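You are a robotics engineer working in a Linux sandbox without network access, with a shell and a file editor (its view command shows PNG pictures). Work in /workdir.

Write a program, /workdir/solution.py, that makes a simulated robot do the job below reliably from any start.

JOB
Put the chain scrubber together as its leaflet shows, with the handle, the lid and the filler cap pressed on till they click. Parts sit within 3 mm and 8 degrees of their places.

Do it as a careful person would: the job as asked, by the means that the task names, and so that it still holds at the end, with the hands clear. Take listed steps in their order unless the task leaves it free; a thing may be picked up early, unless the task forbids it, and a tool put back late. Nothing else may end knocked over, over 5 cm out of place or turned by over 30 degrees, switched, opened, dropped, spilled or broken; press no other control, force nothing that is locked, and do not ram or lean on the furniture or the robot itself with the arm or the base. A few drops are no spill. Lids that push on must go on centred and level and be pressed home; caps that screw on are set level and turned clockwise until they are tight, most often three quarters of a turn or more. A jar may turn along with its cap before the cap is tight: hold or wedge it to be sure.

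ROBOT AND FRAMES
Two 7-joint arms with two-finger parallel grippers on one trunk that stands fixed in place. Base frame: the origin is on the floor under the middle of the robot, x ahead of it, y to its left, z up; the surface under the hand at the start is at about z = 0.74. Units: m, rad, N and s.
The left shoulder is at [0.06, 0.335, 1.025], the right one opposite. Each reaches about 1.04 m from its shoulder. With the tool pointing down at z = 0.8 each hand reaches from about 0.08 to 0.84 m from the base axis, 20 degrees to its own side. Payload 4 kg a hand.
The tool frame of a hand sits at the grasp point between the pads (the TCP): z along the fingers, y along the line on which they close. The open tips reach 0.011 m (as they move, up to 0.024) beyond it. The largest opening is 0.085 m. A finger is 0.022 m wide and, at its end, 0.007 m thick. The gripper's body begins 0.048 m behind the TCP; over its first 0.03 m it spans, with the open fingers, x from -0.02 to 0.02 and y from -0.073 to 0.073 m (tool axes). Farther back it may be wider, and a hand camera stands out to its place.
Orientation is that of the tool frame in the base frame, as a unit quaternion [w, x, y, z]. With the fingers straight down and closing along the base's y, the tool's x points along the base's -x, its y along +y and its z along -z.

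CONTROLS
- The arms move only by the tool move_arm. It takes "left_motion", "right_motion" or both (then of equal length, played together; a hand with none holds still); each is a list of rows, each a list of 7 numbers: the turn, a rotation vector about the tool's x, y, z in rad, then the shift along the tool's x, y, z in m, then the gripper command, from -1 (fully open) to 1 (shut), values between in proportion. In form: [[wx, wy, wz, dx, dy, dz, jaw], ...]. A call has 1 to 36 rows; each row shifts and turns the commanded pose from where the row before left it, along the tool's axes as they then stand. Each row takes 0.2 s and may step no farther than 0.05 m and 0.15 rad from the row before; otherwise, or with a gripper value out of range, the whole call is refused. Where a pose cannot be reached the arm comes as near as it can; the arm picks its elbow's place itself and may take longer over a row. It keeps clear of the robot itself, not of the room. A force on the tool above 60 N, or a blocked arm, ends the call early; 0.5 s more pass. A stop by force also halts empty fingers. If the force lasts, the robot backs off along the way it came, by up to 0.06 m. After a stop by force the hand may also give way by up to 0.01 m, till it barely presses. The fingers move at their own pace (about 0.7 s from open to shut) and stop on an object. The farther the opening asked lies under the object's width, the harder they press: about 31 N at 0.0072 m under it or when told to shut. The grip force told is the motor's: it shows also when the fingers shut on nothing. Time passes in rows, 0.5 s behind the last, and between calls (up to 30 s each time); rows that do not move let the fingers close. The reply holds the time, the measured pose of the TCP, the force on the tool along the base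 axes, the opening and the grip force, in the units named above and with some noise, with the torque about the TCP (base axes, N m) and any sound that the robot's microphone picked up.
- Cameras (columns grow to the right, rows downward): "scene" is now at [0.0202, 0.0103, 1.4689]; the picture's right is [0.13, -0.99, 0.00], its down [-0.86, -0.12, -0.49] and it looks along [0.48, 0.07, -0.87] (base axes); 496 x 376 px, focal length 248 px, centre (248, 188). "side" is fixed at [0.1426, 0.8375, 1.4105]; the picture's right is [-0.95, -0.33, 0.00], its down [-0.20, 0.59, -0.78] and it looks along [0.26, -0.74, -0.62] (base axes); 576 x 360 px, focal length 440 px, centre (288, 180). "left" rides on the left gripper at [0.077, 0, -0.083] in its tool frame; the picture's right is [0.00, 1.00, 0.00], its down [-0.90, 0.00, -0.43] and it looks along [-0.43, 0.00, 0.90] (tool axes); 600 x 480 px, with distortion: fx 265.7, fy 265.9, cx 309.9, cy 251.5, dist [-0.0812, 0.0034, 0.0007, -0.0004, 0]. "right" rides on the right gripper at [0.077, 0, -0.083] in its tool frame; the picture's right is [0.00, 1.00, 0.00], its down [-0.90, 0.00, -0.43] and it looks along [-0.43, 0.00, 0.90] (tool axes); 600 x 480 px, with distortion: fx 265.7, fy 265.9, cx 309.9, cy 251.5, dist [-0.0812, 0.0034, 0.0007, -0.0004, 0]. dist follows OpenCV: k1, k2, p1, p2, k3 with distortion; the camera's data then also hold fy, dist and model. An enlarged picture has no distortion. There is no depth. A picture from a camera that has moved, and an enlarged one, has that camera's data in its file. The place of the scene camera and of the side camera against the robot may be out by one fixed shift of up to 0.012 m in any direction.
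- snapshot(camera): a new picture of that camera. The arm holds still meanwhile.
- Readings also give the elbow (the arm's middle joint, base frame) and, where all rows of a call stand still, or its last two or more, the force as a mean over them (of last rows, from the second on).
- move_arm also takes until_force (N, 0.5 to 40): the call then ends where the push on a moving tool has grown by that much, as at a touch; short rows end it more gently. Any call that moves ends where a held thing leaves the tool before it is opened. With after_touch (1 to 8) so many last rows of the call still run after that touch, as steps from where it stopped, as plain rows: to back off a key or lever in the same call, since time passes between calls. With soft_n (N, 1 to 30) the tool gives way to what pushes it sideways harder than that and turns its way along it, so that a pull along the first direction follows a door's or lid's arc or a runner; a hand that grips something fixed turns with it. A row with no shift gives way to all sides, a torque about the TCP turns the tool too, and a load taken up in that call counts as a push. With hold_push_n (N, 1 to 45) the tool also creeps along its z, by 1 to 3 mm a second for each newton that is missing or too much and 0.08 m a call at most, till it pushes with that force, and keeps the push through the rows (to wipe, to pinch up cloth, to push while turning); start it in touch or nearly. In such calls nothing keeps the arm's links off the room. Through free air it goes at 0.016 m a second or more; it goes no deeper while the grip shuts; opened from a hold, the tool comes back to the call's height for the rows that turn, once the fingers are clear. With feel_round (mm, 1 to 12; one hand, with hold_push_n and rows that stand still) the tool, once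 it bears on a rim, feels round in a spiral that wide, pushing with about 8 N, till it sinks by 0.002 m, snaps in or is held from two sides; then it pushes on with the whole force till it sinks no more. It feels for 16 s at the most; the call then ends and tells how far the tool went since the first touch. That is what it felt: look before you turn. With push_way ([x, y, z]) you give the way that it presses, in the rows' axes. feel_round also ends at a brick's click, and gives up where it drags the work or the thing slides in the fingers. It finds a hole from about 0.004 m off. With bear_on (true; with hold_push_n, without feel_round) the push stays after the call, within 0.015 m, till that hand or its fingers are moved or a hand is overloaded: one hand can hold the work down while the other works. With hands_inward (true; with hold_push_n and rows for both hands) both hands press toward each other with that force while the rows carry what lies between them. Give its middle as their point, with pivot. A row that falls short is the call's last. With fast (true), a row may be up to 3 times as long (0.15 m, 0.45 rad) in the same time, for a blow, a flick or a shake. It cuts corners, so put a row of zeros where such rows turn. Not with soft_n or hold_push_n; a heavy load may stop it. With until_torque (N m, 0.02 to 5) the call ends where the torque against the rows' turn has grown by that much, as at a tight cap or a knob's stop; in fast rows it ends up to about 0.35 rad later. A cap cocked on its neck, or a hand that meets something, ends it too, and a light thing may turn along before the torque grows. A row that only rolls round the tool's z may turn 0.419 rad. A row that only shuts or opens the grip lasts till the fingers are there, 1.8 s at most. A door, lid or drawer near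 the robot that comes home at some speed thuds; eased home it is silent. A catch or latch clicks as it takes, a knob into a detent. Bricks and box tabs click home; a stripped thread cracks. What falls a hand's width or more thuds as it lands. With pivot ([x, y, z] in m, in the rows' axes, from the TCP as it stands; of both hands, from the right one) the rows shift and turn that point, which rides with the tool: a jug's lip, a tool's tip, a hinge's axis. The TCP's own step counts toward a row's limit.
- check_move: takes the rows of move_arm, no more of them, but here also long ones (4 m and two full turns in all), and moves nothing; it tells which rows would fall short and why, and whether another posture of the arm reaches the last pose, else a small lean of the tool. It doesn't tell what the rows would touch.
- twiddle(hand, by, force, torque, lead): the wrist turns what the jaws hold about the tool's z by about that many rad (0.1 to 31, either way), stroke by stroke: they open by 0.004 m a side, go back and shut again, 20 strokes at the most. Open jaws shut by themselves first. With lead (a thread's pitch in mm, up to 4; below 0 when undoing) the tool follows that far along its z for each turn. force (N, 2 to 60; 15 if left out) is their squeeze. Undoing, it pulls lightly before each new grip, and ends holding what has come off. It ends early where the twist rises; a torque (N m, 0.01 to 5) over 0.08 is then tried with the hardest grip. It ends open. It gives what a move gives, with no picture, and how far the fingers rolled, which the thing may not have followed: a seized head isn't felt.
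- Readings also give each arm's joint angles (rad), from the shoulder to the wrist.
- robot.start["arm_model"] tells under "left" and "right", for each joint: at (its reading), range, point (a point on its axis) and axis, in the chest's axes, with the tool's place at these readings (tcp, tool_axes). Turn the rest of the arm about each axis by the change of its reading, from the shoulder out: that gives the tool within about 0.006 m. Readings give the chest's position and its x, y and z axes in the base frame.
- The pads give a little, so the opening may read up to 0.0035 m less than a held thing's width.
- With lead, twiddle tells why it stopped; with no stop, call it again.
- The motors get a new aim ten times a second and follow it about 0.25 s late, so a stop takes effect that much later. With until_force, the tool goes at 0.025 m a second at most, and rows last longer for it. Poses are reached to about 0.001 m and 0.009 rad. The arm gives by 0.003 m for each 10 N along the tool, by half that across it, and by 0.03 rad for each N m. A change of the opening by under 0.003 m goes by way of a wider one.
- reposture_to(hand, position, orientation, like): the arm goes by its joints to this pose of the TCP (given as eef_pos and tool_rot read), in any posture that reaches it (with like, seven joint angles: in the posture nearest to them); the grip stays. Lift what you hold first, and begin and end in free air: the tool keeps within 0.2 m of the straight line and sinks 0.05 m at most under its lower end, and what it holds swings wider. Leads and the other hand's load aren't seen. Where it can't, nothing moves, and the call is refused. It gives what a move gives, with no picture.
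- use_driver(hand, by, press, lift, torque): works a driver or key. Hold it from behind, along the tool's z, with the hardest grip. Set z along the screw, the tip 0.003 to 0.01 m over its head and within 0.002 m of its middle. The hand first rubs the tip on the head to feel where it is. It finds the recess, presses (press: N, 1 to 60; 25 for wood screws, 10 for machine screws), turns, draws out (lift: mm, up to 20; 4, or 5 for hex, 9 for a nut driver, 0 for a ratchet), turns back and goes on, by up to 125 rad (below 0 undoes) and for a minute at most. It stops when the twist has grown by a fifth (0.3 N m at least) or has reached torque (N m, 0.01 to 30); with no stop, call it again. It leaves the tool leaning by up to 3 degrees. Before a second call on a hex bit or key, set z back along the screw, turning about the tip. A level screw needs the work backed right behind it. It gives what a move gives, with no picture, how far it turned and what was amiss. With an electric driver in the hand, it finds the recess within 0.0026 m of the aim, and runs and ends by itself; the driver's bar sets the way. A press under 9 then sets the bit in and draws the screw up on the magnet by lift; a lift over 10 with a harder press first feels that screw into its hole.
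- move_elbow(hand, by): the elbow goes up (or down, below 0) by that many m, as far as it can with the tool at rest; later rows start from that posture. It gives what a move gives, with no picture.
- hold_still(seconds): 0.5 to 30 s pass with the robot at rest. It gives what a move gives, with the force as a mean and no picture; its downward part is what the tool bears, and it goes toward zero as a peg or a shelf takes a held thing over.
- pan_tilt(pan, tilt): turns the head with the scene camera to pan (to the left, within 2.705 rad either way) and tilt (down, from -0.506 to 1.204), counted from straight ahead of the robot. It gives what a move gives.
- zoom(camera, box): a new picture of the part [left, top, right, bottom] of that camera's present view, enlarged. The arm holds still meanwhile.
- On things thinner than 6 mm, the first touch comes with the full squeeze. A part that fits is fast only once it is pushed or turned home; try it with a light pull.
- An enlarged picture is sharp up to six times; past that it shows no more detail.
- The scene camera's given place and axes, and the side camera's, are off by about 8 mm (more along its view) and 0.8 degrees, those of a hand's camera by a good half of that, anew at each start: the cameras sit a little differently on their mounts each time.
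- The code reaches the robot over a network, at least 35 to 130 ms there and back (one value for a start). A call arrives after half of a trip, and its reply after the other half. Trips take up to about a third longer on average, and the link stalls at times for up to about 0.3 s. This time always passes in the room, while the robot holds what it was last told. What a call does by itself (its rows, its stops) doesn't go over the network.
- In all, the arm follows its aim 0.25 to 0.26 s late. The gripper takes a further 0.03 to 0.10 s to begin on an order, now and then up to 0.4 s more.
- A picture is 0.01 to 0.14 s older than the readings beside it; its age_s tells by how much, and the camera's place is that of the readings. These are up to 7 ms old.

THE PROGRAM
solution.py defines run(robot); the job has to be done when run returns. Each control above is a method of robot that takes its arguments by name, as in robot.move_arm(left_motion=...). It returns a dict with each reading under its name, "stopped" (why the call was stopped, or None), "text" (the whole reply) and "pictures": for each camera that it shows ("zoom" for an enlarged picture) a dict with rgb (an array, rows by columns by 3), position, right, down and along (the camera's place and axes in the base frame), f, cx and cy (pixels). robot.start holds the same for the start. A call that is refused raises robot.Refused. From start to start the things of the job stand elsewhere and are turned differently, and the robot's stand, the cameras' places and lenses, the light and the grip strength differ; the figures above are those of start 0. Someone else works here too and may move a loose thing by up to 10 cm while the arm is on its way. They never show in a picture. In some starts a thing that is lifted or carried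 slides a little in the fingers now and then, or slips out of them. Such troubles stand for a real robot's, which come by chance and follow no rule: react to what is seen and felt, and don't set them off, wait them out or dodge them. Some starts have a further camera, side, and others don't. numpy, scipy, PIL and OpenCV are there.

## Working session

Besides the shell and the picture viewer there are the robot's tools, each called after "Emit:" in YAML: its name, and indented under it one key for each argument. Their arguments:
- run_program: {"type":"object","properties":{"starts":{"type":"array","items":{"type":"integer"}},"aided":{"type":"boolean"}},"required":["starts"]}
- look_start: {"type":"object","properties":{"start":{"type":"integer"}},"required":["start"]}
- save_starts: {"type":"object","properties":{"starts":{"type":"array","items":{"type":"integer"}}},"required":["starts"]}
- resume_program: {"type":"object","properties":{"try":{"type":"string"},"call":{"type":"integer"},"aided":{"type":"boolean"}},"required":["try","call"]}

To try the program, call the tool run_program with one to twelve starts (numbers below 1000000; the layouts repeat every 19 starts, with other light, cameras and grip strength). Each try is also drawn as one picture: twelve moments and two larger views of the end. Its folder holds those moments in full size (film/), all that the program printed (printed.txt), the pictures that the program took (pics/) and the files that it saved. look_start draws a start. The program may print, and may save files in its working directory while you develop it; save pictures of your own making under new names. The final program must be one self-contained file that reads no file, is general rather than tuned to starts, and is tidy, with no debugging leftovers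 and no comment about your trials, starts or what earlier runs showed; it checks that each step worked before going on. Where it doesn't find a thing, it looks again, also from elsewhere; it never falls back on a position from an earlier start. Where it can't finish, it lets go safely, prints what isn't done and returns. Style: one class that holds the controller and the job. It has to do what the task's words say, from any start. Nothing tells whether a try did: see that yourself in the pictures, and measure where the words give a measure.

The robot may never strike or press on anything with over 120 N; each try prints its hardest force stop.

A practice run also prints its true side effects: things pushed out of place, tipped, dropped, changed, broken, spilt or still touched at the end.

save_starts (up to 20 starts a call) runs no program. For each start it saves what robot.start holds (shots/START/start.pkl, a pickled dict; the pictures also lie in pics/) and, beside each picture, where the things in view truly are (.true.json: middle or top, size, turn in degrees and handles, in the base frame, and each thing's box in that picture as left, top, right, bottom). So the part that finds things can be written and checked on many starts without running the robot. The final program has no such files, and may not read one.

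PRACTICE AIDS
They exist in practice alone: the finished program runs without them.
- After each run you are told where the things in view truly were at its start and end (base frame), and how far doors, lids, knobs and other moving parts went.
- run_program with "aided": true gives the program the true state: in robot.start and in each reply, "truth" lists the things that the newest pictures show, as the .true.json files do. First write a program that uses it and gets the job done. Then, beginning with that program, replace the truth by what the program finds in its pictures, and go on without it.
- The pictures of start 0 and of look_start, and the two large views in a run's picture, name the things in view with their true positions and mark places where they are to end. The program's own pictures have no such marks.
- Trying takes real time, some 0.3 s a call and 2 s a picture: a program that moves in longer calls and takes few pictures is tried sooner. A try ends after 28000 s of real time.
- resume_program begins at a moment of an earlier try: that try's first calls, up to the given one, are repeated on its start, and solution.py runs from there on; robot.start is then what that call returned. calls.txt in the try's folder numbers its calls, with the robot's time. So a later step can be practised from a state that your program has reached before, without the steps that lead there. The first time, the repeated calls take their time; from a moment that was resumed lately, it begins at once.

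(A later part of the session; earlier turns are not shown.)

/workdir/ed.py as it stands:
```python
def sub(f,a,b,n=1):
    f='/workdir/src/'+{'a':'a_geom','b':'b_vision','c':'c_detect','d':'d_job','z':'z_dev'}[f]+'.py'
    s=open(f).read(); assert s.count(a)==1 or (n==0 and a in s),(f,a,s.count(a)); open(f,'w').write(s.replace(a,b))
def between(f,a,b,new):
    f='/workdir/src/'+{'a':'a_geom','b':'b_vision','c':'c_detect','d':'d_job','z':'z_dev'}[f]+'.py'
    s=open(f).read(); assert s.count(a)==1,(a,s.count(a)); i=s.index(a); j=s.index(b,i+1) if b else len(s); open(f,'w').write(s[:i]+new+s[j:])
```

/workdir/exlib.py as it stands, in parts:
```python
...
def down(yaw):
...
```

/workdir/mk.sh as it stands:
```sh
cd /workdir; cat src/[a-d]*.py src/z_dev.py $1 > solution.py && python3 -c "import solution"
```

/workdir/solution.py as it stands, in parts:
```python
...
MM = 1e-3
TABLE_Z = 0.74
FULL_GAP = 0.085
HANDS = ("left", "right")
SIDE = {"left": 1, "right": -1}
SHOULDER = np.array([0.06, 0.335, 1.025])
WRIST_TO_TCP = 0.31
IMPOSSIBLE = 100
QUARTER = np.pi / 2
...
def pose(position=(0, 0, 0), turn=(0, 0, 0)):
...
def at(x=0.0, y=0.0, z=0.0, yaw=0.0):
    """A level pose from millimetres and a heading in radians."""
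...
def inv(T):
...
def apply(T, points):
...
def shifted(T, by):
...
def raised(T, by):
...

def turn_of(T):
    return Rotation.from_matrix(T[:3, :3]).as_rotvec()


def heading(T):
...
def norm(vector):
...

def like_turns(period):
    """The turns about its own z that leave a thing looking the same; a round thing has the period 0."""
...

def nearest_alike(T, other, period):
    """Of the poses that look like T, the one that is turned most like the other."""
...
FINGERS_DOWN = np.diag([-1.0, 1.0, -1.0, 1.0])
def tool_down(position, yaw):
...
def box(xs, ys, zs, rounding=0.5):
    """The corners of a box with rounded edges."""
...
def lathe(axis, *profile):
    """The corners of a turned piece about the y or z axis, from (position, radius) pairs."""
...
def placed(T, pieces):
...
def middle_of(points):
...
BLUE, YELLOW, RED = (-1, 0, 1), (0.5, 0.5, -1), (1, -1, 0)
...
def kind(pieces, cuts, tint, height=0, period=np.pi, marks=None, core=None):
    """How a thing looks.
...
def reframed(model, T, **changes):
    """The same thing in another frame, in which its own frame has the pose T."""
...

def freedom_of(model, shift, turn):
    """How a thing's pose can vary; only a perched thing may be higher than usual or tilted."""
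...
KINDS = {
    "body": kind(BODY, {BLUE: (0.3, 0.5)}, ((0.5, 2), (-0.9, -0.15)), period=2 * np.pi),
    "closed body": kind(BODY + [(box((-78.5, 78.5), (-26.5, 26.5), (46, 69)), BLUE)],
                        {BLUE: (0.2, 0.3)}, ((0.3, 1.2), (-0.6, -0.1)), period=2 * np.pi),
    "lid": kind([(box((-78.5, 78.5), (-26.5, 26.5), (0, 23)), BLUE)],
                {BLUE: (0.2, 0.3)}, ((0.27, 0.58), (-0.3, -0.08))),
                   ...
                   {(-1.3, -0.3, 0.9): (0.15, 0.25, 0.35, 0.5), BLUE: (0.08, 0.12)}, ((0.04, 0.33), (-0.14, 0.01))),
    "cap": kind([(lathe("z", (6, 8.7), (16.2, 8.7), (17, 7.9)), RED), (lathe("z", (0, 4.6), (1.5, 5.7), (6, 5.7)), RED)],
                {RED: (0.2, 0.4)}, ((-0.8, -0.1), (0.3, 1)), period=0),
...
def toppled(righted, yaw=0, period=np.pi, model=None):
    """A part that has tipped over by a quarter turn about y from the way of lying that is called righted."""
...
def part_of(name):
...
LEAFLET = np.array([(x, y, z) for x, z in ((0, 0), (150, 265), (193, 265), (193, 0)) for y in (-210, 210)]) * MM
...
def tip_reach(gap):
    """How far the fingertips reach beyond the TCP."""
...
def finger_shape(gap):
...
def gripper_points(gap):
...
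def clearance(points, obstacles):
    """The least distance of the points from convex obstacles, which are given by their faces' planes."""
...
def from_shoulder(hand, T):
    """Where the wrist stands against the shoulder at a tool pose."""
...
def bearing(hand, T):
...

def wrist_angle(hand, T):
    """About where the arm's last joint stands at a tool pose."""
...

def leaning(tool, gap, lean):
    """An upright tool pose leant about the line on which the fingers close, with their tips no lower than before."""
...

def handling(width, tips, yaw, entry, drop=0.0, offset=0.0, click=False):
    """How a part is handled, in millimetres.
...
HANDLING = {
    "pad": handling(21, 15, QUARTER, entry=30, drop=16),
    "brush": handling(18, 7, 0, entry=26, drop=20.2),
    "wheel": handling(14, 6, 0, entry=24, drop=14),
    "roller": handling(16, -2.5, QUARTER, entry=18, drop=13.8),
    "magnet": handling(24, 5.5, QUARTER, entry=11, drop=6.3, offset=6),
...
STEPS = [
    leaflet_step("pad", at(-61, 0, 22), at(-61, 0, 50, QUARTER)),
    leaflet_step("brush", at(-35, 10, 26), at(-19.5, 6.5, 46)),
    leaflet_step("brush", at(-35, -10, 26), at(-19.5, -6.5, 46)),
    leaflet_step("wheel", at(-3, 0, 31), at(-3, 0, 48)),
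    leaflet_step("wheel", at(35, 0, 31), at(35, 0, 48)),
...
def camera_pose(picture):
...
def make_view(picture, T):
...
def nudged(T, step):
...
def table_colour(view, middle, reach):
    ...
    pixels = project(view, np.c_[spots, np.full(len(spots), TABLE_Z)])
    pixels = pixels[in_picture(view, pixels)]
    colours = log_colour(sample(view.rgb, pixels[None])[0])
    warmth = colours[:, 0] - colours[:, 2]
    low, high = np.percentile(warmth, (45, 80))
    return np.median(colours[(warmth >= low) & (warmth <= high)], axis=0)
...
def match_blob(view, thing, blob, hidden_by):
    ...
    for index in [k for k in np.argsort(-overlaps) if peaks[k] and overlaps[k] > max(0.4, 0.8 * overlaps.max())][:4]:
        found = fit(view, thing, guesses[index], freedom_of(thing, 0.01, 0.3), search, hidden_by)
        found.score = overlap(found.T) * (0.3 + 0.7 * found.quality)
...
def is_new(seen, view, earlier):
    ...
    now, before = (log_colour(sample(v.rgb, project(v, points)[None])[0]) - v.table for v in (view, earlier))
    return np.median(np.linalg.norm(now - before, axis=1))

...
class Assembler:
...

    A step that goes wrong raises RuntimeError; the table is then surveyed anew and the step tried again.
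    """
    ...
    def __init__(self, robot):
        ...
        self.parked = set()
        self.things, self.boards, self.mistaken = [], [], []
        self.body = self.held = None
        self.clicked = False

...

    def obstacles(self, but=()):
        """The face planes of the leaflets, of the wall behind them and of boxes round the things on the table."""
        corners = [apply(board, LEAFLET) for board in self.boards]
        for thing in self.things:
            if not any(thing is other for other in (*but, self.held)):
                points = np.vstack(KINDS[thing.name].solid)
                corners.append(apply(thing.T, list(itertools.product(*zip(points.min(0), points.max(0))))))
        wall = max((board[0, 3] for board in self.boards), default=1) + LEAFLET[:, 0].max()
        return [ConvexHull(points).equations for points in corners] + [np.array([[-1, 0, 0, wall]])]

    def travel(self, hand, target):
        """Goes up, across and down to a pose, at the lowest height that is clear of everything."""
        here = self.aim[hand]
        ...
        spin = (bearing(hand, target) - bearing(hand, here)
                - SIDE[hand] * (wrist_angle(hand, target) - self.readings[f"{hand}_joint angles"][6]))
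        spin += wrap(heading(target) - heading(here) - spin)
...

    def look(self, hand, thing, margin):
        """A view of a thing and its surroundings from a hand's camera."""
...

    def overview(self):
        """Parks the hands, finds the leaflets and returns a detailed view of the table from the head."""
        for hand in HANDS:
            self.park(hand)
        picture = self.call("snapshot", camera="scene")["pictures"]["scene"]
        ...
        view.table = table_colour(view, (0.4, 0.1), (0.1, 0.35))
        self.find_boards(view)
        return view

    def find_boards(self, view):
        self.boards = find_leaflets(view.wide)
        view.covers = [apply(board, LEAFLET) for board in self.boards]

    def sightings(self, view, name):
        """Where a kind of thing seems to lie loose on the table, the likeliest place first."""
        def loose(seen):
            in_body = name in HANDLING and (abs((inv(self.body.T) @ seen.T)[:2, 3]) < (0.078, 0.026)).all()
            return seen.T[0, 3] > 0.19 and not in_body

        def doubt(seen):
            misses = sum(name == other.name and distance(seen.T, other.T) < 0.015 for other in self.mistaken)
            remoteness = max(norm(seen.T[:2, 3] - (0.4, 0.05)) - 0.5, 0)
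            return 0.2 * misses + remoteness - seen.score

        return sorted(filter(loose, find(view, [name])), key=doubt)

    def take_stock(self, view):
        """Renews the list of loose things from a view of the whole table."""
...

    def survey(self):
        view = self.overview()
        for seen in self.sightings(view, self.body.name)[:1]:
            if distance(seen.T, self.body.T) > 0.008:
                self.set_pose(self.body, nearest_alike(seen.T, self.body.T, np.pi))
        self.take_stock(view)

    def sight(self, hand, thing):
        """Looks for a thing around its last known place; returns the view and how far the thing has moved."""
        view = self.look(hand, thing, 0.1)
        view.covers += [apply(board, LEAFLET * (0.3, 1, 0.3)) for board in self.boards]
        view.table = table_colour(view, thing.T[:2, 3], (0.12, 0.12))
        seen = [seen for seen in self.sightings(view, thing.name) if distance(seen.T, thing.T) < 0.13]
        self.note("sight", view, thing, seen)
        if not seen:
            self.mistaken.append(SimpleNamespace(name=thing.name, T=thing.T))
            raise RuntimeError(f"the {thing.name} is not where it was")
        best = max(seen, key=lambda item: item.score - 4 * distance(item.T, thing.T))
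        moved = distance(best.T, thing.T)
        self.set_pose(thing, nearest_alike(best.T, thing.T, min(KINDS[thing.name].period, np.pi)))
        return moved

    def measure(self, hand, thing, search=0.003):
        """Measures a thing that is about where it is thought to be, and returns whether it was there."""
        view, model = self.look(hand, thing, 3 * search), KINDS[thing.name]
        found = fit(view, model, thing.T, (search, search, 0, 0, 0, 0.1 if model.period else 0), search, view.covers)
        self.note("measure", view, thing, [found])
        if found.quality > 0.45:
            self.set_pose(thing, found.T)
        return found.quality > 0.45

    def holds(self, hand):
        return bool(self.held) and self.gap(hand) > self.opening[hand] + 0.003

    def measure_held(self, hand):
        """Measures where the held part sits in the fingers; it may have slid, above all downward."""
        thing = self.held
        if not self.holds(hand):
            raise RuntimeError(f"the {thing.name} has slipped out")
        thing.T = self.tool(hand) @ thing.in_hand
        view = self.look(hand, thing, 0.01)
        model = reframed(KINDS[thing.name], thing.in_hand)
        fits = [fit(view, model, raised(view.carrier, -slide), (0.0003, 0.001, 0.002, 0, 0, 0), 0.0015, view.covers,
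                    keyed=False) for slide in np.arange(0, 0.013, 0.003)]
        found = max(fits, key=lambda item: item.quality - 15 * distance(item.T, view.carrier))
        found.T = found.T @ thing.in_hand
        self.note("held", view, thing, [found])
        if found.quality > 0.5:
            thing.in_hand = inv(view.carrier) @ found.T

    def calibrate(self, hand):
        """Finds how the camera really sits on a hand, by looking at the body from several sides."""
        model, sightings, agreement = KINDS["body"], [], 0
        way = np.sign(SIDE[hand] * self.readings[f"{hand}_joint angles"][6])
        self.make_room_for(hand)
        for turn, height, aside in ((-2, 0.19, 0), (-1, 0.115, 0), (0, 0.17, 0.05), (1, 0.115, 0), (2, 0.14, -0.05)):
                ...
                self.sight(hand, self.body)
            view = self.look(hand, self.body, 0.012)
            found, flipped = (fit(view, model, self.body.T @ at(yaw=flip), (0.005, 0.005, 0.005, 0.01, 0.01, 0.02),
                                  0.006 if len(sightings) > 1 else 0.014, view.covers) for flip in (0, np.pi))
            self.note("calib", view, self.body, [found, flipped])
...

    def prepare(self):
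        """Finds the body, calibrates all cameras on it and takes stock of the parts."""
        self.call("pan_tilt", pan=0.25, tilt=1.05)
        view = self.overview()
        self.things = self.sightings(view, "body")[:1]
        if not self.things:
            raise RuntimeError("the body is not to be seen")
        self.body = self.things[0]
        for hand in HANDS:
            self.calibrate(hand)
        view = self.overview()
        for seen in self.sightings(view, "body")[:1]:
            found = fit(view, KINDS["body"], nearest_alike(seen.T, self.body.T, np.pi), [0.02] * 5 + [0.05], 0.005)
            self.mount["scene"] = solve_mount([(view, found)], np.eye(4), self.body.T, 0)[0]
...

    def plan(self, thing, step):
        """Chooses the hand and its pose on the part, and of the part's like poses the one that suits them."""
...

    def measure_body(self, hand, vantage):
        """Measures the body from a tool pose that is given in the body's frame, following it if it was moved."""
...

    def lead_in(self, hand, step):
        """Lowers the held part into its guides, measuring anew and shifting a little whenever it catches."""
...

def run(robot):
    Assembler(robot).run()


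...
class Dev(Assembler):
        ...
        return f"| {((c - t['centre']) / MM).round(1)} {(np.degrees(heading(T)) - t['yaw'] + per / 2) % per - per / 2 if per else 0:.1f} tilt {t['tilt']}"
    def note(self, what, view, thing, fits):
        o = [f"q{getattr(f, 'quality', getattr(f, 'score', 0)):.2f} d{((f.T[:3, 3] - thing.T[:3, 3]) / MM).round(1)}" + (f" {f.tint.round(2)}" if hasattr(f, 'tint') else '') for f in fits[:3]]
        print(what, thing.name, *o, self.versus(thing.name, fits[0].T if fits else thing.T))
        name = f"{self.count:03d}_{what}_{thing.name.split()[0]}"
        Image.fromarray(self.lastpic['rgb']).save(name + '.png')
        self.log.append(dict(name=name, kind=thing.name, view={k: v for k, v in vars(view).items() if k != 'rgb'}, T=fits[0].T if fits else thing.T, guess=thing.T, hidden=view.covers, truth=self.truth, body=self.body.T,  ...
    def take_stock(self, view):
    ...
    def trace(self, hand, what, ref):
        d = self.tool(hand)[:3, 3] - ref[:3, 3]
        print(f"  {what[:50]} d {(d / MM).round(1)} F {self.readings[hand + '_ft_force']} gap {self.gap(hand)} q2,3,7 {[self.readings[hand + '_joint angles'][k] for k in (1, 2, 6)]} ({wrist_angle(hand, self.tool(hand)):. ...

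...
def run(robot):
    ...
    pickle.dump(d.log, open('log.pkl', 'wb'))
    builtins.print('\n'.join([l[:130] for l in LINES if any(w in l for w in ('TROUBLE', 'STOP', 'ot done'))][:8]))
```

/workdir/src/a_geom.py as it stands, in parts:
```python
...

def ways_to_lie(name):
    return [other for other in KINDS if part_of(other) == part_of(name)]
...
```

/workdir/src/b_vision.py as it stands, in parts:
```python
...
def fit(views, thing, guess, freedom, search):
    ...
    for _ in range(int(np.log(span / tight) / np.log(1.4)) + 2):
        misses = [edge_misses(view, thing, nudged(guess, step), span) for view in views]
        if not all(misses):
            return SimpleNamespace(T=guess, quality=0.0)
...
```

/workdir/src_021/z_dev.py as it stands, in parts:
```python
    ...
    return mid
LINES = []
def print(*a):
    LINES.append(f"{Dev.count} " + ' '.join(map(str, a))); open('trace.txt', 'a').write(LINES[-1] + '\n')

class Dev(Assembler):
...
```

```bash
cd /workdir && python3 - <<'E'
exec(open('ed.py').read())
sub('a','box((-78.5, 78.5), (-26.5, 26.5), (46, 69))','box((-78.5, 78.5), (-26.3, 26.3), (46.5, 69), 0.9)')
sub('a','box((-78.5, 78.5), (-26.5, 26.5), (0, 23))','box((-78.5, 78.5), (-26.4, 26.4), (0, 22.8), 0.9)')
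sub('a','''kind([(lathe("z", (6, 8.7), (16.2, 8.7), (17, 7.9)), RED), (lathe("z", (0, 4.6), (1.5, 5.7), (6, 5.7)), RED)],''',
'''kind([(lathe("z", (6.6, 9.2), (15.8, 9.2), (17, 7.9)), RED),
                 (lathe("z", (0, 4.6), (1.5, 5.7), (6.6, 5.7)), RED)],''')
sub('a','WRIST_TO_TCP = 0.31','UPPER_ARM, FOREARM, WRIST_TO_TCP = 0.421, 0.314, 0.31')
sub('a','''def turn_of(T):''','''def backed(tool, by):
    return tool @ pose((0, 0, -by))


def turn_of(T):''')
sub('a','''def like_turns(period):''','''def like_turns(period):''')
between('a','def freedom_of','AXLE =','''def freedom_of(model, shift, turn, rise=0.0):
    """How a thing's pose can vary; a perched thing whose height is open may also be tilted."""
    return shift, shift, rise, 0.3 * bool(rise and model.perched), 0, turn if model.period else 0


''')
sub('c','freedom_of(thing, 0.01, 0.3)','freedom_of(thing, 0.01, 0.3, 0.008 * thing.perched)')
sub('a','''def ways_to_lie(name):''','''def corners_of(thing):
    return apply(thing.T, np.vstack(KINDS[thing.name].solid))


def ways_to_lie(name):''')
between('a','def wrist_angle','def leaning','''def posture(hand, T):
    """About how the arm stands at a tool pose: how far its wrist is out, how bent it is and how twisted."""
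    wrist = from_shoulder(hand, T)
    reach = norm(wrist)
    dip = np.arccos(np.clip((reach ** 2 + FOREARM ** 2 - UPPER_ARM ** 2) / (2 * reach * FOREARM), -1, 1))
    slope = min(dip - np.arcsin(wrist[2] / reach), 1.2)
    x, y, z = apply(at(yaw=bearing(hand, T)), (np.cos(slope), 0, -np.sin(slope))) @ T[:3, :3]
    return SimpleNamespace(reach=reach, bend=np.arctan2(np.hypot(x, y), z), twist=-SIDE[hand] * np.arctan2(y, x))


def awkwardness(hand, T, gap, obstacles):
    """A cost of a tool pose that grows near obstacles and towards the ends of the arm's ranges."""
    arm, local = posture(hand, T), gripper_points(round(gap, 3))
    points = apply(T, local)
    room = clearance(points, obstacles)
    over_table = (points[:, 2] - 0.1 * (tip_reach(gap) - local[:, 2])).min() > TABLE_Z
    strains = np.array([(0.02 - room) / 0.005, (abs(arm.twist) - 2.1) / 0.15, (arm.bend - 1.75) / 0.05,
                        (0.35 - arm.bend) / 0.04, (arm.reach - 0.58) / 0.05, (0.29 - arm.reach) / 0.02])
    possible = 0.252 < arm.reach < 0.7 and arm.bend < 2 and room > 0.002 and over_table
    return (np.maximum(strains, 0) ** 2).sum() + IMPOSSIBLE * (not possible)


''')
sub('a','''def handling(width''','''def regrips(name):
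    """The ways to take a part and set it down again, either as it lies or a quarter turn nearer to upright."""
    model = KINDS[name]
    outcomes = [(name, np.eye(4))] + ([(model.righted, model.tipped)] if model.righted else [])
    leans = (0, -0.52, 0.52, -0.65, 0.65, -0.92, 0.92, -1.05, 1.05)
    for (outcome, frame), yaw, lean in itertools.product(outcomes, np.arange(0, model.period or 1, QUARTER), leans):
        tool = at(yaw=yaw) @ FINGERS_DOWN @ pose(turn=(0, lean, 0))
        width = np.ptp(model.core @ tool[:3, 1])
        if width > 0.06 or frame[:3, 2] @ tool[:3, 2] > -0.49:
            continue
        tips = middle_of(model.core) + 5 * MM * tool[:3, 2]
        for ground in (np.eye(4), frame):
            up = ground[:3, 2]
            lowest = (tips - ground[:3, 3]) @ up - 11 * MM * abs(tool[:3, 0] @ up)
            tips += up * max(2 * MM - lowest, 0)
        yield SimpleNamespace(grasp=backed(shifted(tool, tips), tip_reach(width)), width=width, outcome=outcome,
                              cost=4 * abs(lean) + 50 * (outcome == name))


def handling(width''')
sub('b','''        misses = [edge_misses(view, thing, nudged(guess, step), span) for view in views]
        if not all(misses):''','''        misses = list(filter(None, (edge_misses(view, thing, nudged(guess, step), span) for view in views)))
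        if len(misses) < min(len(views), 2):''')
sub('c','''    pixels = pixels[in_picture(view, pixels)]
''','''    pixels = pixels[in_picture(view, pixels)]
    if len(pixels) < 10:
        raise RuntimeError("the table is out of sight")
''')
sub('c','return np.median(np.linalg.norm(now - before, axis=1))','return np.median(np.linalg.norm(now - before, axis=1)) > 0.07')

# ---- controller
sub('d','''    A step that goes wrong raises RuntimeError; the table is then surveyed anew and the step tried again.''','''    A step that goes wrong raises RuntimeError; its part is then sought anew and the step tried again.''')
sub('d','''        self.things, self.boards, self.mistaken = [], [], []
        self.body = self.held = None
''','''        self.things, self.boards, self.open_spots = [], [], []
        self.body = self.held = self.first_view = self.latest_view = None
        self.last_place = self.aim["right"]
        self.disturbed, self.mistaken, self.failed_grasps = set(), [], []
''')
between('d','    def obstacles','    def travel','''    def obstacles(self, but=()):
        """The face planes of the leaflets, the wall behind them, the trunk and boxes round the things on the table."""
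        corners = [apply(board, LEAFLET) for board in self.boards]
        for thing in self.things:
            if not any(thing is other for other in (*but, self.held)):
                points = np.vstack(KINDS[thing.name].solid)
                corners.append(apply(thing.T, list(itertools.product(*zip(points.min(0), points.max(0))))))
        wall = max((board[0, 3] for board in self.boards), default=1) + LEAFLET[:, 0].max()
        bounds = np.array([[(-1, 0, 0, wall)], [(1, 0, 0, -SHOULDER[0])]])
        return [*(ConvexHull(points).equations for points in corners), *bounds]

''')
sub('d','(wrist_angle(hand, target) - self.readings','(posture(hand, target).twist - self.readings')
between('d','    def look(self','    def overview','''    def look(self, hand, points, margin):
        """A view of some points and their surroundings from a hand's camera; its first two covers are the fingers."""
        picture = self.zoom(hand, self.tool(hand) @ self.mount[hand], points, margin)
        # The picture tells the hand's turn more finely than the readings do.
        tool = camera_pose(picture) @ inv(self.given_mount[hand])
        tool[:3, 3] = self.tool(hand)[:3, 3]
        view = make_view(picture, tool @ self.mount[hand])
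        view.carrier, view.covers = tool, placed(tool, np.split(np.vstack(finger_shape(self.gap(hand))), 2))
        if self.held:
            view.covers += placed(tool @ self.held.in_hand, KINDS[self.held.name].solid)
        return view

    def look_around(self, hand, points):
        view = self.look(hand, points, 0.1)
        view.covers += [apply(board, LEAFLET * (0.3, 1, 0.3)) for board in self.boards]
        view.table = table_colour(view, middle_of(points)[:2], (0.12, 0.12))
        return view

    def look_down(self, points, turn=0):
        """Brings the handier hand over some points, turned from its easiest pose, and looks around them."""
        over = tool_down((*middle_of(points)[:2], max(points[:, 2].max() + 0.06, TABLE_Z + 0.13)), 0)
        hand = min(HANDS, key=lambda side: abs(posture(side, over).reach - 0.48) + 0.05 * (side in self.parked))
        self.make_room_for(hand)
        self.opening[hand] = FULL_GAP
        self.hover(hand, tool_down(over[:3, 3], bearing(hand, over) + np.pi + turn) @ pose((0.02, 0, 0)))
        return self.look_around(hand, points)

''')
sub('d','''        self.find_boards(view)
        return view
''','''        self.find_boards(view)
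        self.latest_view = view
        return view

    def sweep(self):
        """Yields views from the hands all over the table, beginning where a hand last worked."""
        spots = [pose((x, y, 0)) for x in (0.31, 0.48) for y in np.arange(-0.4, 0.6, 0.18)]
        for spot in sorted([self.last_place, *spots], key=lambda T: apart(T, self.last_place)):
            yield self.look_down(box((-30, 30), (-30, 30), (0, 20)) + (*spot[:2, 3], TABLE_Z))
''')
between('d','    def sightings','    def take_stock','''    def sightings(self, view, name):
        """Where a kind of thing seems to lie loose on the table, the likeliest place first."""
        def loose(seen):
            in_body = "body" not in name and (abs((inv(self.body.T) @ seen.T)[:2, 3]) < (0.078, 0.026)).all()
            return seen.T[0, 3] > 0.19 and not in_body

        found = list(filter(loose, find(view, name)))
        for seen in found:
            misses = sum(part_of(name) == part and apart(seen.T, T) < 0.015 for part, T in self.mistaken)
            remoteness = max(norm(seen.T[:2, 3] - (0.4, 0.05)) - 0.5, 0)
            seen.score -= 0.2 * misses + remoteness
        return sorted(found, key=lambda seen: -seen.score)

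''')
between('d','    def survey','    def holds','''    def survey(self):
        view = self.overview()
        for seen in self.sightings(view, self.body.name)[:1]:
            if 0.008 < apart(seen.T, self.body.T) < 0.13:
                self.set_pose(self.body, nearest_alike(seen.T, self.body.T, np.pi))
        self.take_stock(view)
        return view

    def sight(self, hand, thing):
        """Finds a thing again within a hand's breadth of its last known place."""
        view = self.look_around(hand, corners_of(thing))
        seen = [seen for seen in self.sightings(view, thing.name) if apart(seen.T, thing.T) < 0.13]
        self.note("sight", view, thing, seen)
        if not seen:
            self.mistaken.append((part_of(thing.name), thing.T))
            raise RuntimeError(f"the {thing.name} is not where it was")
        best = max(seen, key=lambda item: item.score - 4 * apart(item.T, thing.T))
        self.set_pose(thing, nearest_alike(best.T, thing.T, min(KINDS[thing.name].period, np.pi)))

    def inspect(self, thing):
        """Looks at a part from three sides to tell how it lies, and returns whether it is there."""
        views = [self.look_down(corners_of(thing), turn) for turn in (-2, 0, 2)]
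        guesses = [thing] + [seen for view in views for name in ways_to_lie(thing.name) for seen in find(view, name)
                             if apart(seen.T, thing.T) < 0.03]
        fits = [(fit(views, KINDS[guess.name], T, freedom_of(KINDS[guess.name], 0.005, 0.1, 0.003), 0.004), guess.name)
                for guess in guesses for T in easily_confused(KINDS[guess.name], guess.T)]
        found, name = max(fits, key=lambda pair: pair[0].quality)
        self.noted(views, thing, fits)
        if found.quality < 0.55:
            self.mistaken.append((part_of(name), thing.T))
            return False
        thing.name, thing.T = name, found.T
        return True

    def seek(self, part):
        """Finds a part however it lies, first where the head camera suggests and then with the hands' cameras."""
        visited = []
        for view in itertools.chain([self.survey()], self.sweep()):
            found = [seen for name in ways_to_lie(part) for seen in self.sightings(view, name)]
            taken = [thing.T for thing in self.things if thing.name in HANDLING and thing.name != part]
            for seen in found:
                seen.score += 0.25 * is_new(seen, self.latest_view, self.first_view)
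                seen.score -= 0.3 * any(apart(seen.T, T) < 0.012 for T in taken)
            for seen in sorted(found, key=lambda item: -item.score):
                if seen.score > 0.55 and all(apart(seen.T, T) > 0.02 for T in visited):
                    visited.append(seen.T)
                    if self.inspect(seen):
                        self.things = [seen] + [thing for thing in self.things if thing.seat is not None
                                                or thing.name != part or apart(thing.T, seen.T) > 0.04]
                        return seen
        raise LookupError(f"the {part} is nowhere to be seen")

    def measure(self, hand, thing, search=0.003):
        """Measures a thing that is about where it is thought to be, and returns whether it was there."""
        view, model = self.look(hand, corners_of(thing), 3 * search), KINDS[thing.name]
        found = fit([view], model, thing.T, freedom_of(model, search, 0.1), search)
        self.note("measure", view, thing, [found])
        if found.quality > 0.5:
            self.set_pose(thing, found.T)
        return found.quality > 0.5

''')
between('d','    def measure_held','    def calibrate','''    def measure_held(self, hand):
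        """Measures where the held part sits in the fingers, in which it may have slid down."""
        thing = self.held
        if not self.holds(hand):
            raise RuntimeError(f"the {thing.name} has slipped out")
        thing.T = self.tool(hand) @ thing.in_hand
        view = self.look(hand, corners_of(thing), 0.01)
        view.covers = view.covers[:2]
        level = pose(view.carrier[:3, 3], (0, 0, heading(view.carrier)))
        offset = inv(level) @ view.carrier @ thing.in_hand
        model = reframed(KINDS[thing.name], offset, keys=np.zeros_like(KINDS[thing.name].keys))
        fits = [fit([view], model, raised(level, -slide), (0, 0.001, 0.002, 0, 0, 0), 0.001)
                for slide in np.arange(-0.002, 0.015, 0.002)]
        found = max(fits, key=lambda item: item.quality - 15 * abs((item.T - level)[2, 3]))
        found.T = found.T @ offset
        self.note("held", view, thing, [found])
        if found.quality > 0.5:
            thing.in_hand = inv(view.carrier) @ found.T

''')
sub('d','''        model, sightings, agreement = KINDS["body"], [], 0
''','''        model, sightings, agreement = KINDS["body"], [], 0
        self.mount[hand] = self.given_mount[hand]
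''')
sub('d','self.look(hand, self.body, 0.012)','self.look(hand, corners_of(self.body), 0.012)')
sub('d','''(fit(view, model, self.body.T @ at(yaw=flip), (0.005, 0.005, 0.005, 0.01, 0.01, 0.02),
                                  0.006 if len(sightings) > 1 else 0.014, view.covers)''','''(fit([view], model, self.body.T @ at(yaw=flip), (0.005, 0.005, 0.005, 0.01, 0.01, 0.02),
                                  0.006 if len(sightings) > 1 else 0.014)''')
between('d','    def prepare','        for hand in HANDS:\n            self.calibrate','''    def prepare(self):
        """Finds the body, calibrates all cameras on it and takes stock of the parts."""
        self.call("pan_tilt", pan=0.25, tilt=1.05)
        for hand in set(HANDS) - self.parked:
            x, _, z = self.aim[hand][:3, 3]
            self.go(hand, shifted(self.aim[hand], (min(0.4 - x, -0.01), 0, max(TABLE_Z + 0.29 - z, 0))))
        views = itertools.chain([self.overview()], self.sweep())
        self.body = next((seen for view in views for seen in self.sightings(view, "body") if seen.score > 0.35), None)
        if not self.body:
            raise LookupError("the body is nowhere to be seen")
        self.things = [self.body]
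''')
sub('d','for hand in set(HANDS) - self.parked:','for hand in sorted(set(HANDS) - self.parked):')
sub('d','fit(view, KINDS["body"], nearest_alike','fit([view], KINDS["body"], nearest_alike')
sub('d','''        self.find_boards(view)
        self.take_stock(view)
''','''        self.find_boards(view)
        self.take_stock(view)
        self.first_view = view
        places = [thing.T[:2, 3] for thing in self.things if thing.name in HANDLING]
        self.open_spots = [np.r_[(one + other) / 2, TABLE_Z] for one, other in itertools.combinations(places, 2)]
''')
between('d','    def plan(self','    def measure_body','''    def ways_in(self, step):
        """The ways to hold a part that suit its seat."""
        how, obstacles = step.how, self.obstacles(but=self.things)
        beside_wall = abs(step.seat[1, 3]) > 0.023
        for roll, lean in itertools.product(like_turns(min(KINDS[step.name].period, np.pi)), (0, -0.23, 0.23)):
            grasp = leaning(how.tool @ at(yaw=roll), how.width, lean)
            if not (lean and beside_wall and grasp[1, 2] * step.seat[1, 3] > 0):
                yield SimpleNamespace(grasp=grasp, width=how.width, outcome=step.name, cost=8 * bool(lean),
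                                      frame=np.eye(4), goals=[self.body.T @ step.seat], obstacles=obstacles)

    def ways_aside(self, thing):
        """The ways to move a part to one of the roomiest spots on the table."""
        obstacles = self.obstacles(but=[thing])
        spots = sorted(self.open_spots, key=lambda spot: -clearance(spot[None], obstacles))[:4]
        for way in regrips(thing.name):
            rest = -np.vstack(KINDS[way.outcome].solid)[:, 2].min()
            way.goals = [raised(pose(spot, (0, 0, yaw)), rest) for spot in spots for yaw in like_turns(0)]
            way.obstacles = obstacles
            yield way

    def plan(self, thing, ways):
        """Chooses a hand, a way to hold the part, its goal, and of the part's like poses the one that suits them."""
        obstacles, options = self.obstacles(but=[thing]), []
        for hand, way in itertools.product(HANDS, ways):
            gap, puts = way.width + self.FINGER_ROOM, [goal @ inv(way.frame) @ way.grasp for goal in way.goals]
            put_cost, best = min((awkwardness(hand, put, gap, way.obstacles), k) for k, put in enumerate(puts))
            for turn in like_turns(KINDS[thing.name].period):
                T = thing.T @ at(yaw=turn)
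                tool = T @ way.grasp
                spin = abs(posture(hand, puts[best]).twist - posture(hand, tool).twist)
                failures = sum(hand == side and abs(tool - other).max() < 0.05 for side, other in self.failed_grasps)
                cost = (way.cost + put_cost + awkwardness(hand, tool, gap, obstacles)
                        + 0.3 * spin + 0.7 * (hand in self.parked) + 60 * failures)
                options.append(SimpleNamespace(cost=cost, hand=hand, way=way, T=T, goal=way.goals[best]))
        return min(options, key=lambda option: option.cost)

    def approach(self, thing, ways):
        """Brings a hand close to a part, following the part if it has been moved, and returns the plan."""
        for _ in range(4):
            plan = self.plan(thing, ways)
            hand, grasp, thing.T = plan.hand, plan.way.grasp, plan.T
            self.make_room_for(hand)
            self.opening[hand] = FULL_GAP
            self.failed_grasps.append((hand, thing.T @ grasp))
            self.hover(hand, backed(thing.T @ grasp, 0.09))
            if self.measure(hand, thing, 0.005):
                self.opening[hand] = plan.way.width + self.FINGER_ROOM
                self.go(hand, backed(thing.T @ grasp, 0.032))
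                if self.measure(hand, thing):
                    return plan
            else:
                self.sight(hand, thing)
                if not self.inspect(thing):
                    break
            self.failed_grasps.pop()
        raise RuntimeError(f"the {thing.name} could not be measured")

    def fetch(self, thing, ways):
        """Picks a part up in one of the ways and returns the plan; a grasp counts as failed until it has worked."""
        plan = self.approach(thing, list(ways))
        hand, way, target = plan.hand, plan.way, thing.T @ plan.way.grasp
        self.go(hand, backed(target, 0.026))
        if self.creep(hand, backed(target, 0.004), 5, 0.004) or self.creep(hand, target, 5):
            raise RuntimeError(f"the fingers met something on their way to the {thing.name}")
        self.grip(hand, way.width + 0.003)
        self.grip(hand, way.width - 0.008)
        self.trace(hand, "gripped", target)
        if abs(self.gap(hand) - way.width) > 0.003:
            raise RuntimeError(f"the {thing.name} is not in the fingers")
        self.failed_grasps.pop()
        miss = inv(self.tool(hand)) @ target
        thing.in_hand = shifted(inv(way.grasp) @ way.frame, miss[:3, 3] * (1, 0, 1))
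        self.held, thing.name, thing.origin = thing, way.outcome, thing.T @ way.frame
        self.go(hand, raised(self.aim[hand], 0.06), stride=0.015)
        self.measure_held(hand)
        return plan

    def release(self, hand):
        self.grip(hand, min(self.gap(hand) + 0.006, FULL_GAP))
        self.held = None
        self.go(hand, backed(self.aim[hand], 0.03), stride=0.01)

    def set_down(self, hand, T):
        """Lowers the held part at a pose until it rests, and lets go of it."""
        target = T @ inv(self.held.in_hand)
        self.held.T = T
        self.travel(hand, raised(target, 0.03))
        if not self.creep(hand, raised(target, 0.003), 3, 0.003):
            self.creep(hand, raised(target, -0.003), 2.5, 0.001)
        self.release(hand)

    def rearrange(self, thing):
        """Moves a part into the open, and turns it a quarter turn towards upright if it has toppled."""
        plan = self.fetch(thing, self.ways_aside(thing))
        self.set_down(plan.hand, plan.goal)
        if not self.inspect(thing):
            raise RuntimeError(f"the {thing.name} has not stayed where it was set down")

''')
sub('a','''        yield SimpleNamespace(grasp=backed(shifted(tool, tips), tip_reach(width)), width=width, outcome=outcome,
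                              cost=4 * abs(lean) + 50 * (outcome == name))''','''        yield SimpleNamespace(grasp=backed(shifted(tool, tips), tip_reach(width)), width=width, outcome=outcome,
                              frame=frame, cost=4 * abs(lean) + 50 * (outcome == name))''')
between('d','    def lead_in','\n\ndef run(robot)','''    def lead_in(self, plan, step):
        """Lowers the held part into its guides, measuring anew and shifting a little whenever it catches."""
        hand, thing, how = plan.hand, self.held, step.how
        over_seat = raised(step.seat @ inv(thing.in_hand), max(0.09 - step.seat[2, 3], 0.035))
        # The lid would hide the body, so that is measured from the side.
        vantages = [raised(over_seat, 0.025) @ pose((0, aside, 0)) for aside in (-0.09, 0.09)]
        vantage = over_seat if thing.name != "lid" else self.easiest([hand], vantages)[1]
        for nudge in ((0, 0), (0, 0), (0.8, 0), (-0.8, 0), (0, 0.8), (0, -0.8)):
            self.measure_body(hand, vantage)
            self.measure_held(hand)
            target = self.body.T @ at(*nudge) @ step.seat @ inv(thing.in_hand)
            slide = (target - self.body.T @ step.seat @ plan.way.grasp)[2, 3]
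            lowest = (how.drop or -0.003) - slide
            self.go(hand, raised(target, how.entry + 0.02))
            touched = any(self.creep(hand, raised(target, by)) for by in (how.entry + 0.01, how.entry + 0.003, lowest))
            self.trace(hand, f"lowered {touched}", target)
            too_high = self.height_over(hand, target) > max(lowest + 0.0015, 0.004)
            if not (touched and too_high and self.holds(hand)):
                return
            self.go(hand, raised(target, how.entry + 0.02), stride=0.008)
        raise RuntimeError(f"the {thing.name} does not go in")

    def put_in(self, step):
        """Finds the step's part, rights it or moves it into the open if need be, and puts it in its seat."""
        thing = next((thing for thing in self.things if thing.name == step.name and thing.seat is None), None)
        # The handle's ends can be told apart only from the side.
        if not thing or step.name in self.disturbed or (step.name == "handle" and not self.inspect(thing)):
            thing = self.seek(step.name)
        for moves in itertools.count():
            if not KINDS[thing.name].righted and (moves or self.plan(thing, self.ways_in(step)).cost < IMPOSSIBLE):
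                break
            if moves == 4:
                raise RuntimeError(f"the {step.name} does not stay upright")
            self.rearrange(thing)
        plan = self.fetch(thing, self.ways_in(step))
        self.clicked = False
        try:
            self.lead_in(plan, step)
        except RuntimeError:
            # A part that slips out right over its seat may have fallen into it.
            if self.holds(plan.hand) or apart(self.tool(plan.hand) @ thing.in_hand, self.body.T @ step.seat) > 0.006:
                raise
        if self.holds(plan.hand) and not step.how.drop and not self.clicked:
            self.creep(plan.hand, raised(self.aim[plan.hand], -0.015), 20)
        thing.seat, thing.T = step.seat, self.body.T @ step.seat
        self.release(plan.hand)

    def press_home(self, thing, step):
        """Presses on a part with shut fingers until it stands at its height and, if it has a catch, has clicked."""
        if step.name == "lid":
            self.body.name = "closed body"
        hand, press = self.easiest(HANDS, [step.press @ at(yaw=roll) for roll in like_turns(np.pi)])
        height = 0
        for force, along in ((25, 0), (38, 0), (30, 55), (30, -55), (38, 0)):
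            self.make_room_for(hand)
            self.opening[hand] = FULL_GAP
            self.measure_body(hand, raised(press, self.TRAVEL_Z - TABLE_Z - press[2, 3]))
            target = self.body.T @ at(along if step.name == "lid" else 0) @ press
            self.grip(hand, 0)
            self.go(hand, raised(target, step.how.entry + 0.012))
            touched = self.creep(hand, raised(target, 0.004), 3, 0.004) or self.creep(hand, raised(target, -0.006), 3)
            if touched and (height > 0.0022 or (step.how.click and not self.clicked)):
                self.creep(hand, raised(self.aim[hand], -0.025), force if step.how.click else 8)
            self.trace(hand, f"pressed {step.name} {self.clicked}", target)
            height = self.height_over(hand, target)
            self.go(hand, raised(self.aim[hand], 0.03), stride=0.015)
            if not touched:
                self.things = [other for other in self.things if other is not thing]
                if step.name == "lid":
                    self.body.name = "body"
                raise RuntimeError(f"the {step.name} is not in its seat")
            if abs(height) < 0.0022 and (self.clicked or not step.how.click):
                return
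        raise RuntimeError(f"the {step.name} does not go home")

    def install(self, step):
        if not any(thing.seat is step.seat for thing in self.things):
            self.put_in(step)
        self.press_home(next(thing for thing in self.things if thing.seat is step.seat), step)

    def let_go(self):
        """Sets a part that is still held back where it was taken from, and takes the hands away."""
        for hand in sorted(set(HANDS) - self.parked):
            self.last_place = self.tool(hand)
            if self.holds(hand):
                self.set_down(hand, self.held.origin)
            else:
                self.release(hand)
            self.park(hand)

    def persist(self, action, part):
        """Tries an action several times, letting go after each failure, and returns whether it worked."""
        for attempt in range(5):
            try:
                if attempt:
                    self.let_go()
                action()
                return True
            except (RuntimeError, self.robot.Refused) as trouble:
                print(f"Trouble: {trouble}.")
                self.disturbed.add(part)
            except LookupError as loss:
                print(f"Giving up: {loss}.")
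                break
        return False

    def run(self):
        jobs = [("body", self.prepare)] + [(step.name, functools.partial(self.install, step)) for step in STEPS]
        undone = [part for part, _ in itertools.dropwhile(lambda job: self.persist(job[1], job[0]), jobs)]
        self.persist(self.let_go, None)
        print(f"Not done: {', '.join(undone)}." if undone else "The chain scrubber is assembled.")
''')
sub('d','''    def measure_body(''','''    def easiest(self, hands, poses):
        """Of some hands and some tool poses in the body's frame, the pair that is easiest to get to."""
        obstacles = self.obstacles(but=self.things)

        def cost(option):
            hand, T = option[0], self.body.T @ option[1]
            spin = abs(posture(hand, T).twist - posture(hand, self.aim[hand]).twist)
            return awkwardness(hand, T, FULL_GAP, obstacles) + spin + 10 * (hand in self.parked)

        return min(itertools.product(hands, poses), key=cost)

    def measure_body(''')
# ---- dev
sub('z','wrist_angle(hand, self.tool(hand)):.2f','posture(hand, self.tool(hand)).twist:.2f')
sub('z',"q2,3,7 {[self.readings[hand + '_joint angles'][k] for k in (1, 2, 6)]}","q3,6,7 {[self.readings[hand + '_joint angles'][k] for k in (2, 5, 6)]}")
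sub('z',"('TROUBLE', 'STOP', 'ot done')","('Trouble', 'Giving', 'ot done', 'rearr')")
sub('z','''    def take_stock''','''    def look(self, *a):
        v = super().look(*a); v.raw, v.count = self.lastpic['rgb'], self.count; return v
    def noted(self, views, thing, fits):
        fits = sorted(fits, key=lambda p: -p[0].quality); f, n = fits[0]
        other = [(round(float(g.quality), 2), m) for g, m in fits if m != n or (KINDS[n].period > 4 and abs(heading(inv(g.T) @ f.T)) > 1)][:1]
        for v in views: self.note('inspect', v, SimpleNamespace(name=n, T=thing.T), [f], v is views[0])
        print('  next', other)
    def plan(self, thing, ways):
        p = super().plan(thing, ways)
        line = f"plan {thing.name} {p.cost:.1f} {p.hand} {p.way.grasp[2, 0]:.2f} {thing.T[:2, 3].round(3)} -> {p.way.outcome}"
        if not LINES or line not in LINES[-1]: print(line)
        return p
    def rearrange(self, thing):
        print('rearrange', thing.name); super().rearrange(thing)
    def take_stock''')
sub('z','def note(self, what, view, thing, fits):','def note(self, what, view, thing, fits, say=True):')
sub('z',"        print(what, thing.name, *o,","        if say: print(what, thing.name, *o,")
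sub('z','''name = f"{self.count:03d}_{what}''','''name = f"{view.count:03d}_{what}''')
sub('z',"Image.fromarray(self.lastpic['rgb']).save","Image.fromarray(view.raw).save")
sub('z',"if k != 'rgb'}","if k not in ('rgb', 'raw')}")
E
sh mk.sh; python3 -m pyflakes solution.py 2>&1 | head; grep -n "distance(\|wrist_angle\|def release" src/*.py
```

```text
python3.13: No module named pyflakes
src/d_job.py:444:    def release(self, hand):
```

```bash
cd /workdir && python3 - <<'E'
exec(open('ed.py').read())
sub('d','''        for _ in range(4):
            plan = self.plan(thing, ways)''','''        name = thing.name
        for _ in range(4):
            plan = self.plan(thing, ways)''')
sub('d','''                if not self.inspect(thing):
                    break''','''                if not self.inspect(thing) or KINDS[thing.name].righted != KINDS[name].righted:
                    break''')
sub('z','''def print(*a):
''','''def print(*a):
    if str(a[0]).startswith('Giving') and 'nowhere' not in a[0]: builtins.print(traceback.format_exc()[-700:])
''')
sub('z',"[:8]))","[:MAXL]))")
sub('z',"LINES = []","LINES = []; MAXL = 8")
E
cat > x4.py <<'E'

MAXL = 0
class Drop(Dev):
    dropped = {'lid'}
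    def fetch(self, thing, ways):
        plan = super().fetch(thing, ways); hand = plan.hand; part = part_of(thing.name)
        if part in self.dropped: return plan
        self.dropped.add(part); rng = np.random.default_rng(int(abs(self.aim[hand][0, 3]) * 1e6))
        self.go(hand, raised(self.aim[hand], -rng.uniform(0.005, 0.03)) @ pose(turn=(*rng.uniform(-0.3, 0.3, 2), 0)))
        self.grip(hand, self.gap(hand) + 0.003)
        raise RuntimeError('DROP ' + part)
Dev0 = Dev
def run(robot):
    d = Drop(robot)
    try: d.run()
    except Exception: builtins.print(traceback.format_exc()[-900:])
    pickle.dump(d.log, open('log.pkl', 'wb')); builtins.print(LINES[-1])
E
sh mk.sh x4.py
```

```text
(no output)
```

Emit:
run_program:
  starts: [11,13]
  aided: true

```text
start 11: the program ran to its end; ended at 648 s after 398 calls; force stops 0; side effects: sc wheel1 on the floor; picture: runs/022_start11/film.png
truly, at the start (base frame, m): scrubber body middle [0.425, 0.096, 0.766], turned -164.0 degrees; brush wheel middle [0.449, 0.338, 0.765], turned -114.0 degrees; brush wheel middle [0.422, 0.276, 0.765], turned -114.0 degrees; guide roller middle [0.398, 0.223, 0.765], turned -114.0 degrees; side brush middle [0.366, -0.024, 0.75], turned -78.0 degrees; side brush middle [0.503, 0.01, 0.75], turned 160.0 degrees; wiper pad middle [0.323, 0.252, 0.754], turned 111.0 degrees; swarf magnet middle [0.547, 0.349, 0.751], turned 104.0 degrees; scrubber handle middle [0.354, -0.125, 0.76], turned -161.0 degrees; scrubber lid middle [0.462, -0.137, 0.751], turned -64.0 degrees; filler cap middle [0.522, -0.266, 0.748], turned -141.0 degrees; brush stand middle [0.425, 0.283, 0.754], turned -114.0 degrees; leaflet middle [0.643, 0.099, 0.873], turned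 -93.0 degrees; scrap tray middle [0.433, 0.565, 0.754], turned -90.0 degrees
truly, at the end (base frame, m): scrubber body middle [0.425, 0.098, 0.766], turned -163.0 degrees; brush wheel middle [0.427, 0.101, 0.771], turned -163.0 degrees; brush wheel middle [0.172, 0.324, 0.017], turned -90.0 degrees; guide roller middle [0.397, 0.223, 0.765], turned -113.0 degrees; side brush middle [0.455, 0.12, 0.776], turned -92.0 degrees; side brush middle [0.461, 0.102, 0.776], turned 167.0 degrees; wiper pad middle [0.483, 0.117, 0.776], turned 17.0 degrees; swarf magnet middle [0.547, 0.349, 0.751], turned 104.0 degrees; scrubber handle middle [0.354, -0.125, 0.76], turned -161.0 degrees; scrubber lid middle [0.462, -0.137, 0.751], turned -64.0 degrees; filler cap middle [0.522, -0.266, 0.748], turned -141.0 degrees; scrap tray middle [0.433, 0.565, 0.754], turned -90.0 degrees; new gear middle [0.483, 0.655, 0.746], turned -90.0 degrees; leaflet middle [0.644, 0.77, 0.873], turned -90.0 degrees
398 Not done: wheel, roller, magnet, handle, lid, cap.

start 13: the simulator could not run this start; take another
```

```bash
cd /workdir; ls runs | tail -3; cat > brief.sh <<'E'
grep -v " measure \| held \| calib \|HEARD\|FORCE\|gripped\|lowered False" runs/$1/trace.txt | sed 's/ stock .*/ stock/; s/ F \[.*//' | cut -c1-130 | awk -v a=${2:-0} '$1>=a' | tr '\n' ';' | sed 's/  */ /g; s/;\([0-9]* \(Trouble\|Giving\)\)/\n\1/g'; echo
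E
sh brief.sh 022_start11
```

```text
021_start8
022_start11
022_start13
14 sight body q0.68 d[-31.2 8. 0. ] | [-1.5 -2. 0. ] 0.5 tilt 0;25 REPOSTURE left [-1.539, 0.49, -1.155, 1.545, 0.456, 1.4, -0.433];27 sight body q0.91 d[ 3.6 -0.5 0. ] | [ 3.4 -0.1 0. ] 0.6 tilt 0;38 REPOSTURE right [-1.426, 0.398, -0.911, 1.543, 0.319, 1.356, -0.302];46 stock;46 plan pad 1.3 left 0.00 [0.322 0.251] -> pad
59 Trouble: DROP pad.;63 REPOSTURE left [-0.164, 0.325, 0.876, 1.59, -0.255, 1.346, 0.286];71 stock;77 inspect pad q0.79 d[1. 0.5 0.1] | [-0.3 -0.5 0.1] -0.2 tilt 0;77 next [(0.4, 'pad on its side')];77 plan pad 2.1 left 0.00 [0.343 0.259] -> pad;103 pressed pad False d [-0.5 0.2 -0.6];104 plan brush 0.0 left 0.00 [ 0.366 -0.024] -> brush
117 Trouble: DROP brush.;128 stock;134 inspect brush q1.00 d[-0.8 -0.3 -0.5] | [-0.3 0.5 -0.5] 0.0 tilt 0;134 next [(0.37, 'brush on its side')];134 plan brush 1.3 left 0.00 [0.503 0.011] -> brush;160 pressed brush False d [ 0.3 0.5 -0.5];170 stock;176 inspect brush q1.00 d[ 0.2 0.1 -0.5] | [-0.6 0.1 -0.5] 0.0 tilt 0;176 next [(0.29, 'brush on its side')];176 plan brush 138.2 left -0.23 [0.407 0.042] -> brush;176 rearrange brush;176 plan brush 185.2 left -0.50 [0.407 0.042] -> brush
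182 Trouble: the fingers met something on their way to the brush.;186 REPOSTURE left [-0.239, 0.298, 0.747, 1.588, -0.206, 1.332, 0.225];194 stock;200 inspect brush q1.00 d[ 0. 0.1 -0.7] | [-0.7 0.2 -0.7] 0.0 tilt 0;200 next [(0.34, 'brush on its side')];200 plan brush 138.4 left -0.23 [0.407 0.042] -> brush;200 rearrange brush;200 plan brush 185.6 right -0.50 [0.407 0.042] -> brush;202 REPOSTURE left [-0.342, 0.286, 0.616, 1.588, -0.171, 1.319, 0.192]
209 Trouble: the fingers met something on their way to the brush.;220 stock;226 inspect brush q1.00 d[ 0.1 0.1 -0.4] | [-0.6 0.2 -0.4] 0.0 tilt 0;226 next [(0.35, 'brush on its side')];226 plan brush 138.3 left -0.23 [0.407 0.042] -> brush;226 rearrange brush;226 plan brush 186.4 right 0.50 [0.407 0.042] -> brush;228 REPOSTURE left [-0.339, 0.286, 0.614, 1.581, -0.169, 1.323, 0.187]
235 Trouble: the fingers met something on their way to the brush.;246 stock;252 inspect brush q1.00 d[ 0.2 0.1 -0.7] | [-0.5 0.1 -0.7] 0.0 tilt 0;252 next [(0.43, 'brush on its side')];252 plan brush 138.2 left -0.23 [0.407 0.042] -> brush;252 rearrange brush;252 plan brush 187.0 left -0.50 [0.407 0.042] -> brush;274 inspect brush q1.00 d[-0.5 -0.3 -0.6] | [-0.4 0.3 -0.6] 0.0 tilt 0;274 next [(0.41, 'brush on its side')];274 plan brush 0.0 left 0.00 [0.472 0.005] -> brush;300 pressed brush False d [-0.1 -0. -0.4];301 plan wheel 0.1 left 0.00 [0.421 0.276] -> wheel
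314 Trouble: DROP wheel.;325 stock;331 inspect wheel astray q0.72 d[-1.6 -3.2 5.3] | [ 0.5 -0.2 0.1] -0.1 tilt 90;331 next [(0.72, 'wheel')];331 plan wheel astray 0.1 left 0.00 [0.448 0.338] -> wheel;357 pressed wheel False d [ 0.2 -0.3 -0.8];367 stock;387 REPOSTURE left [-0.272, 0.3, 0.717, 1.595, -0.201, 1.325, 0.229]
395 Giving up: the wheel is nowhere to be seen.;398 Not done: wheel, roller, magnet, handle, lid, cap.;
```

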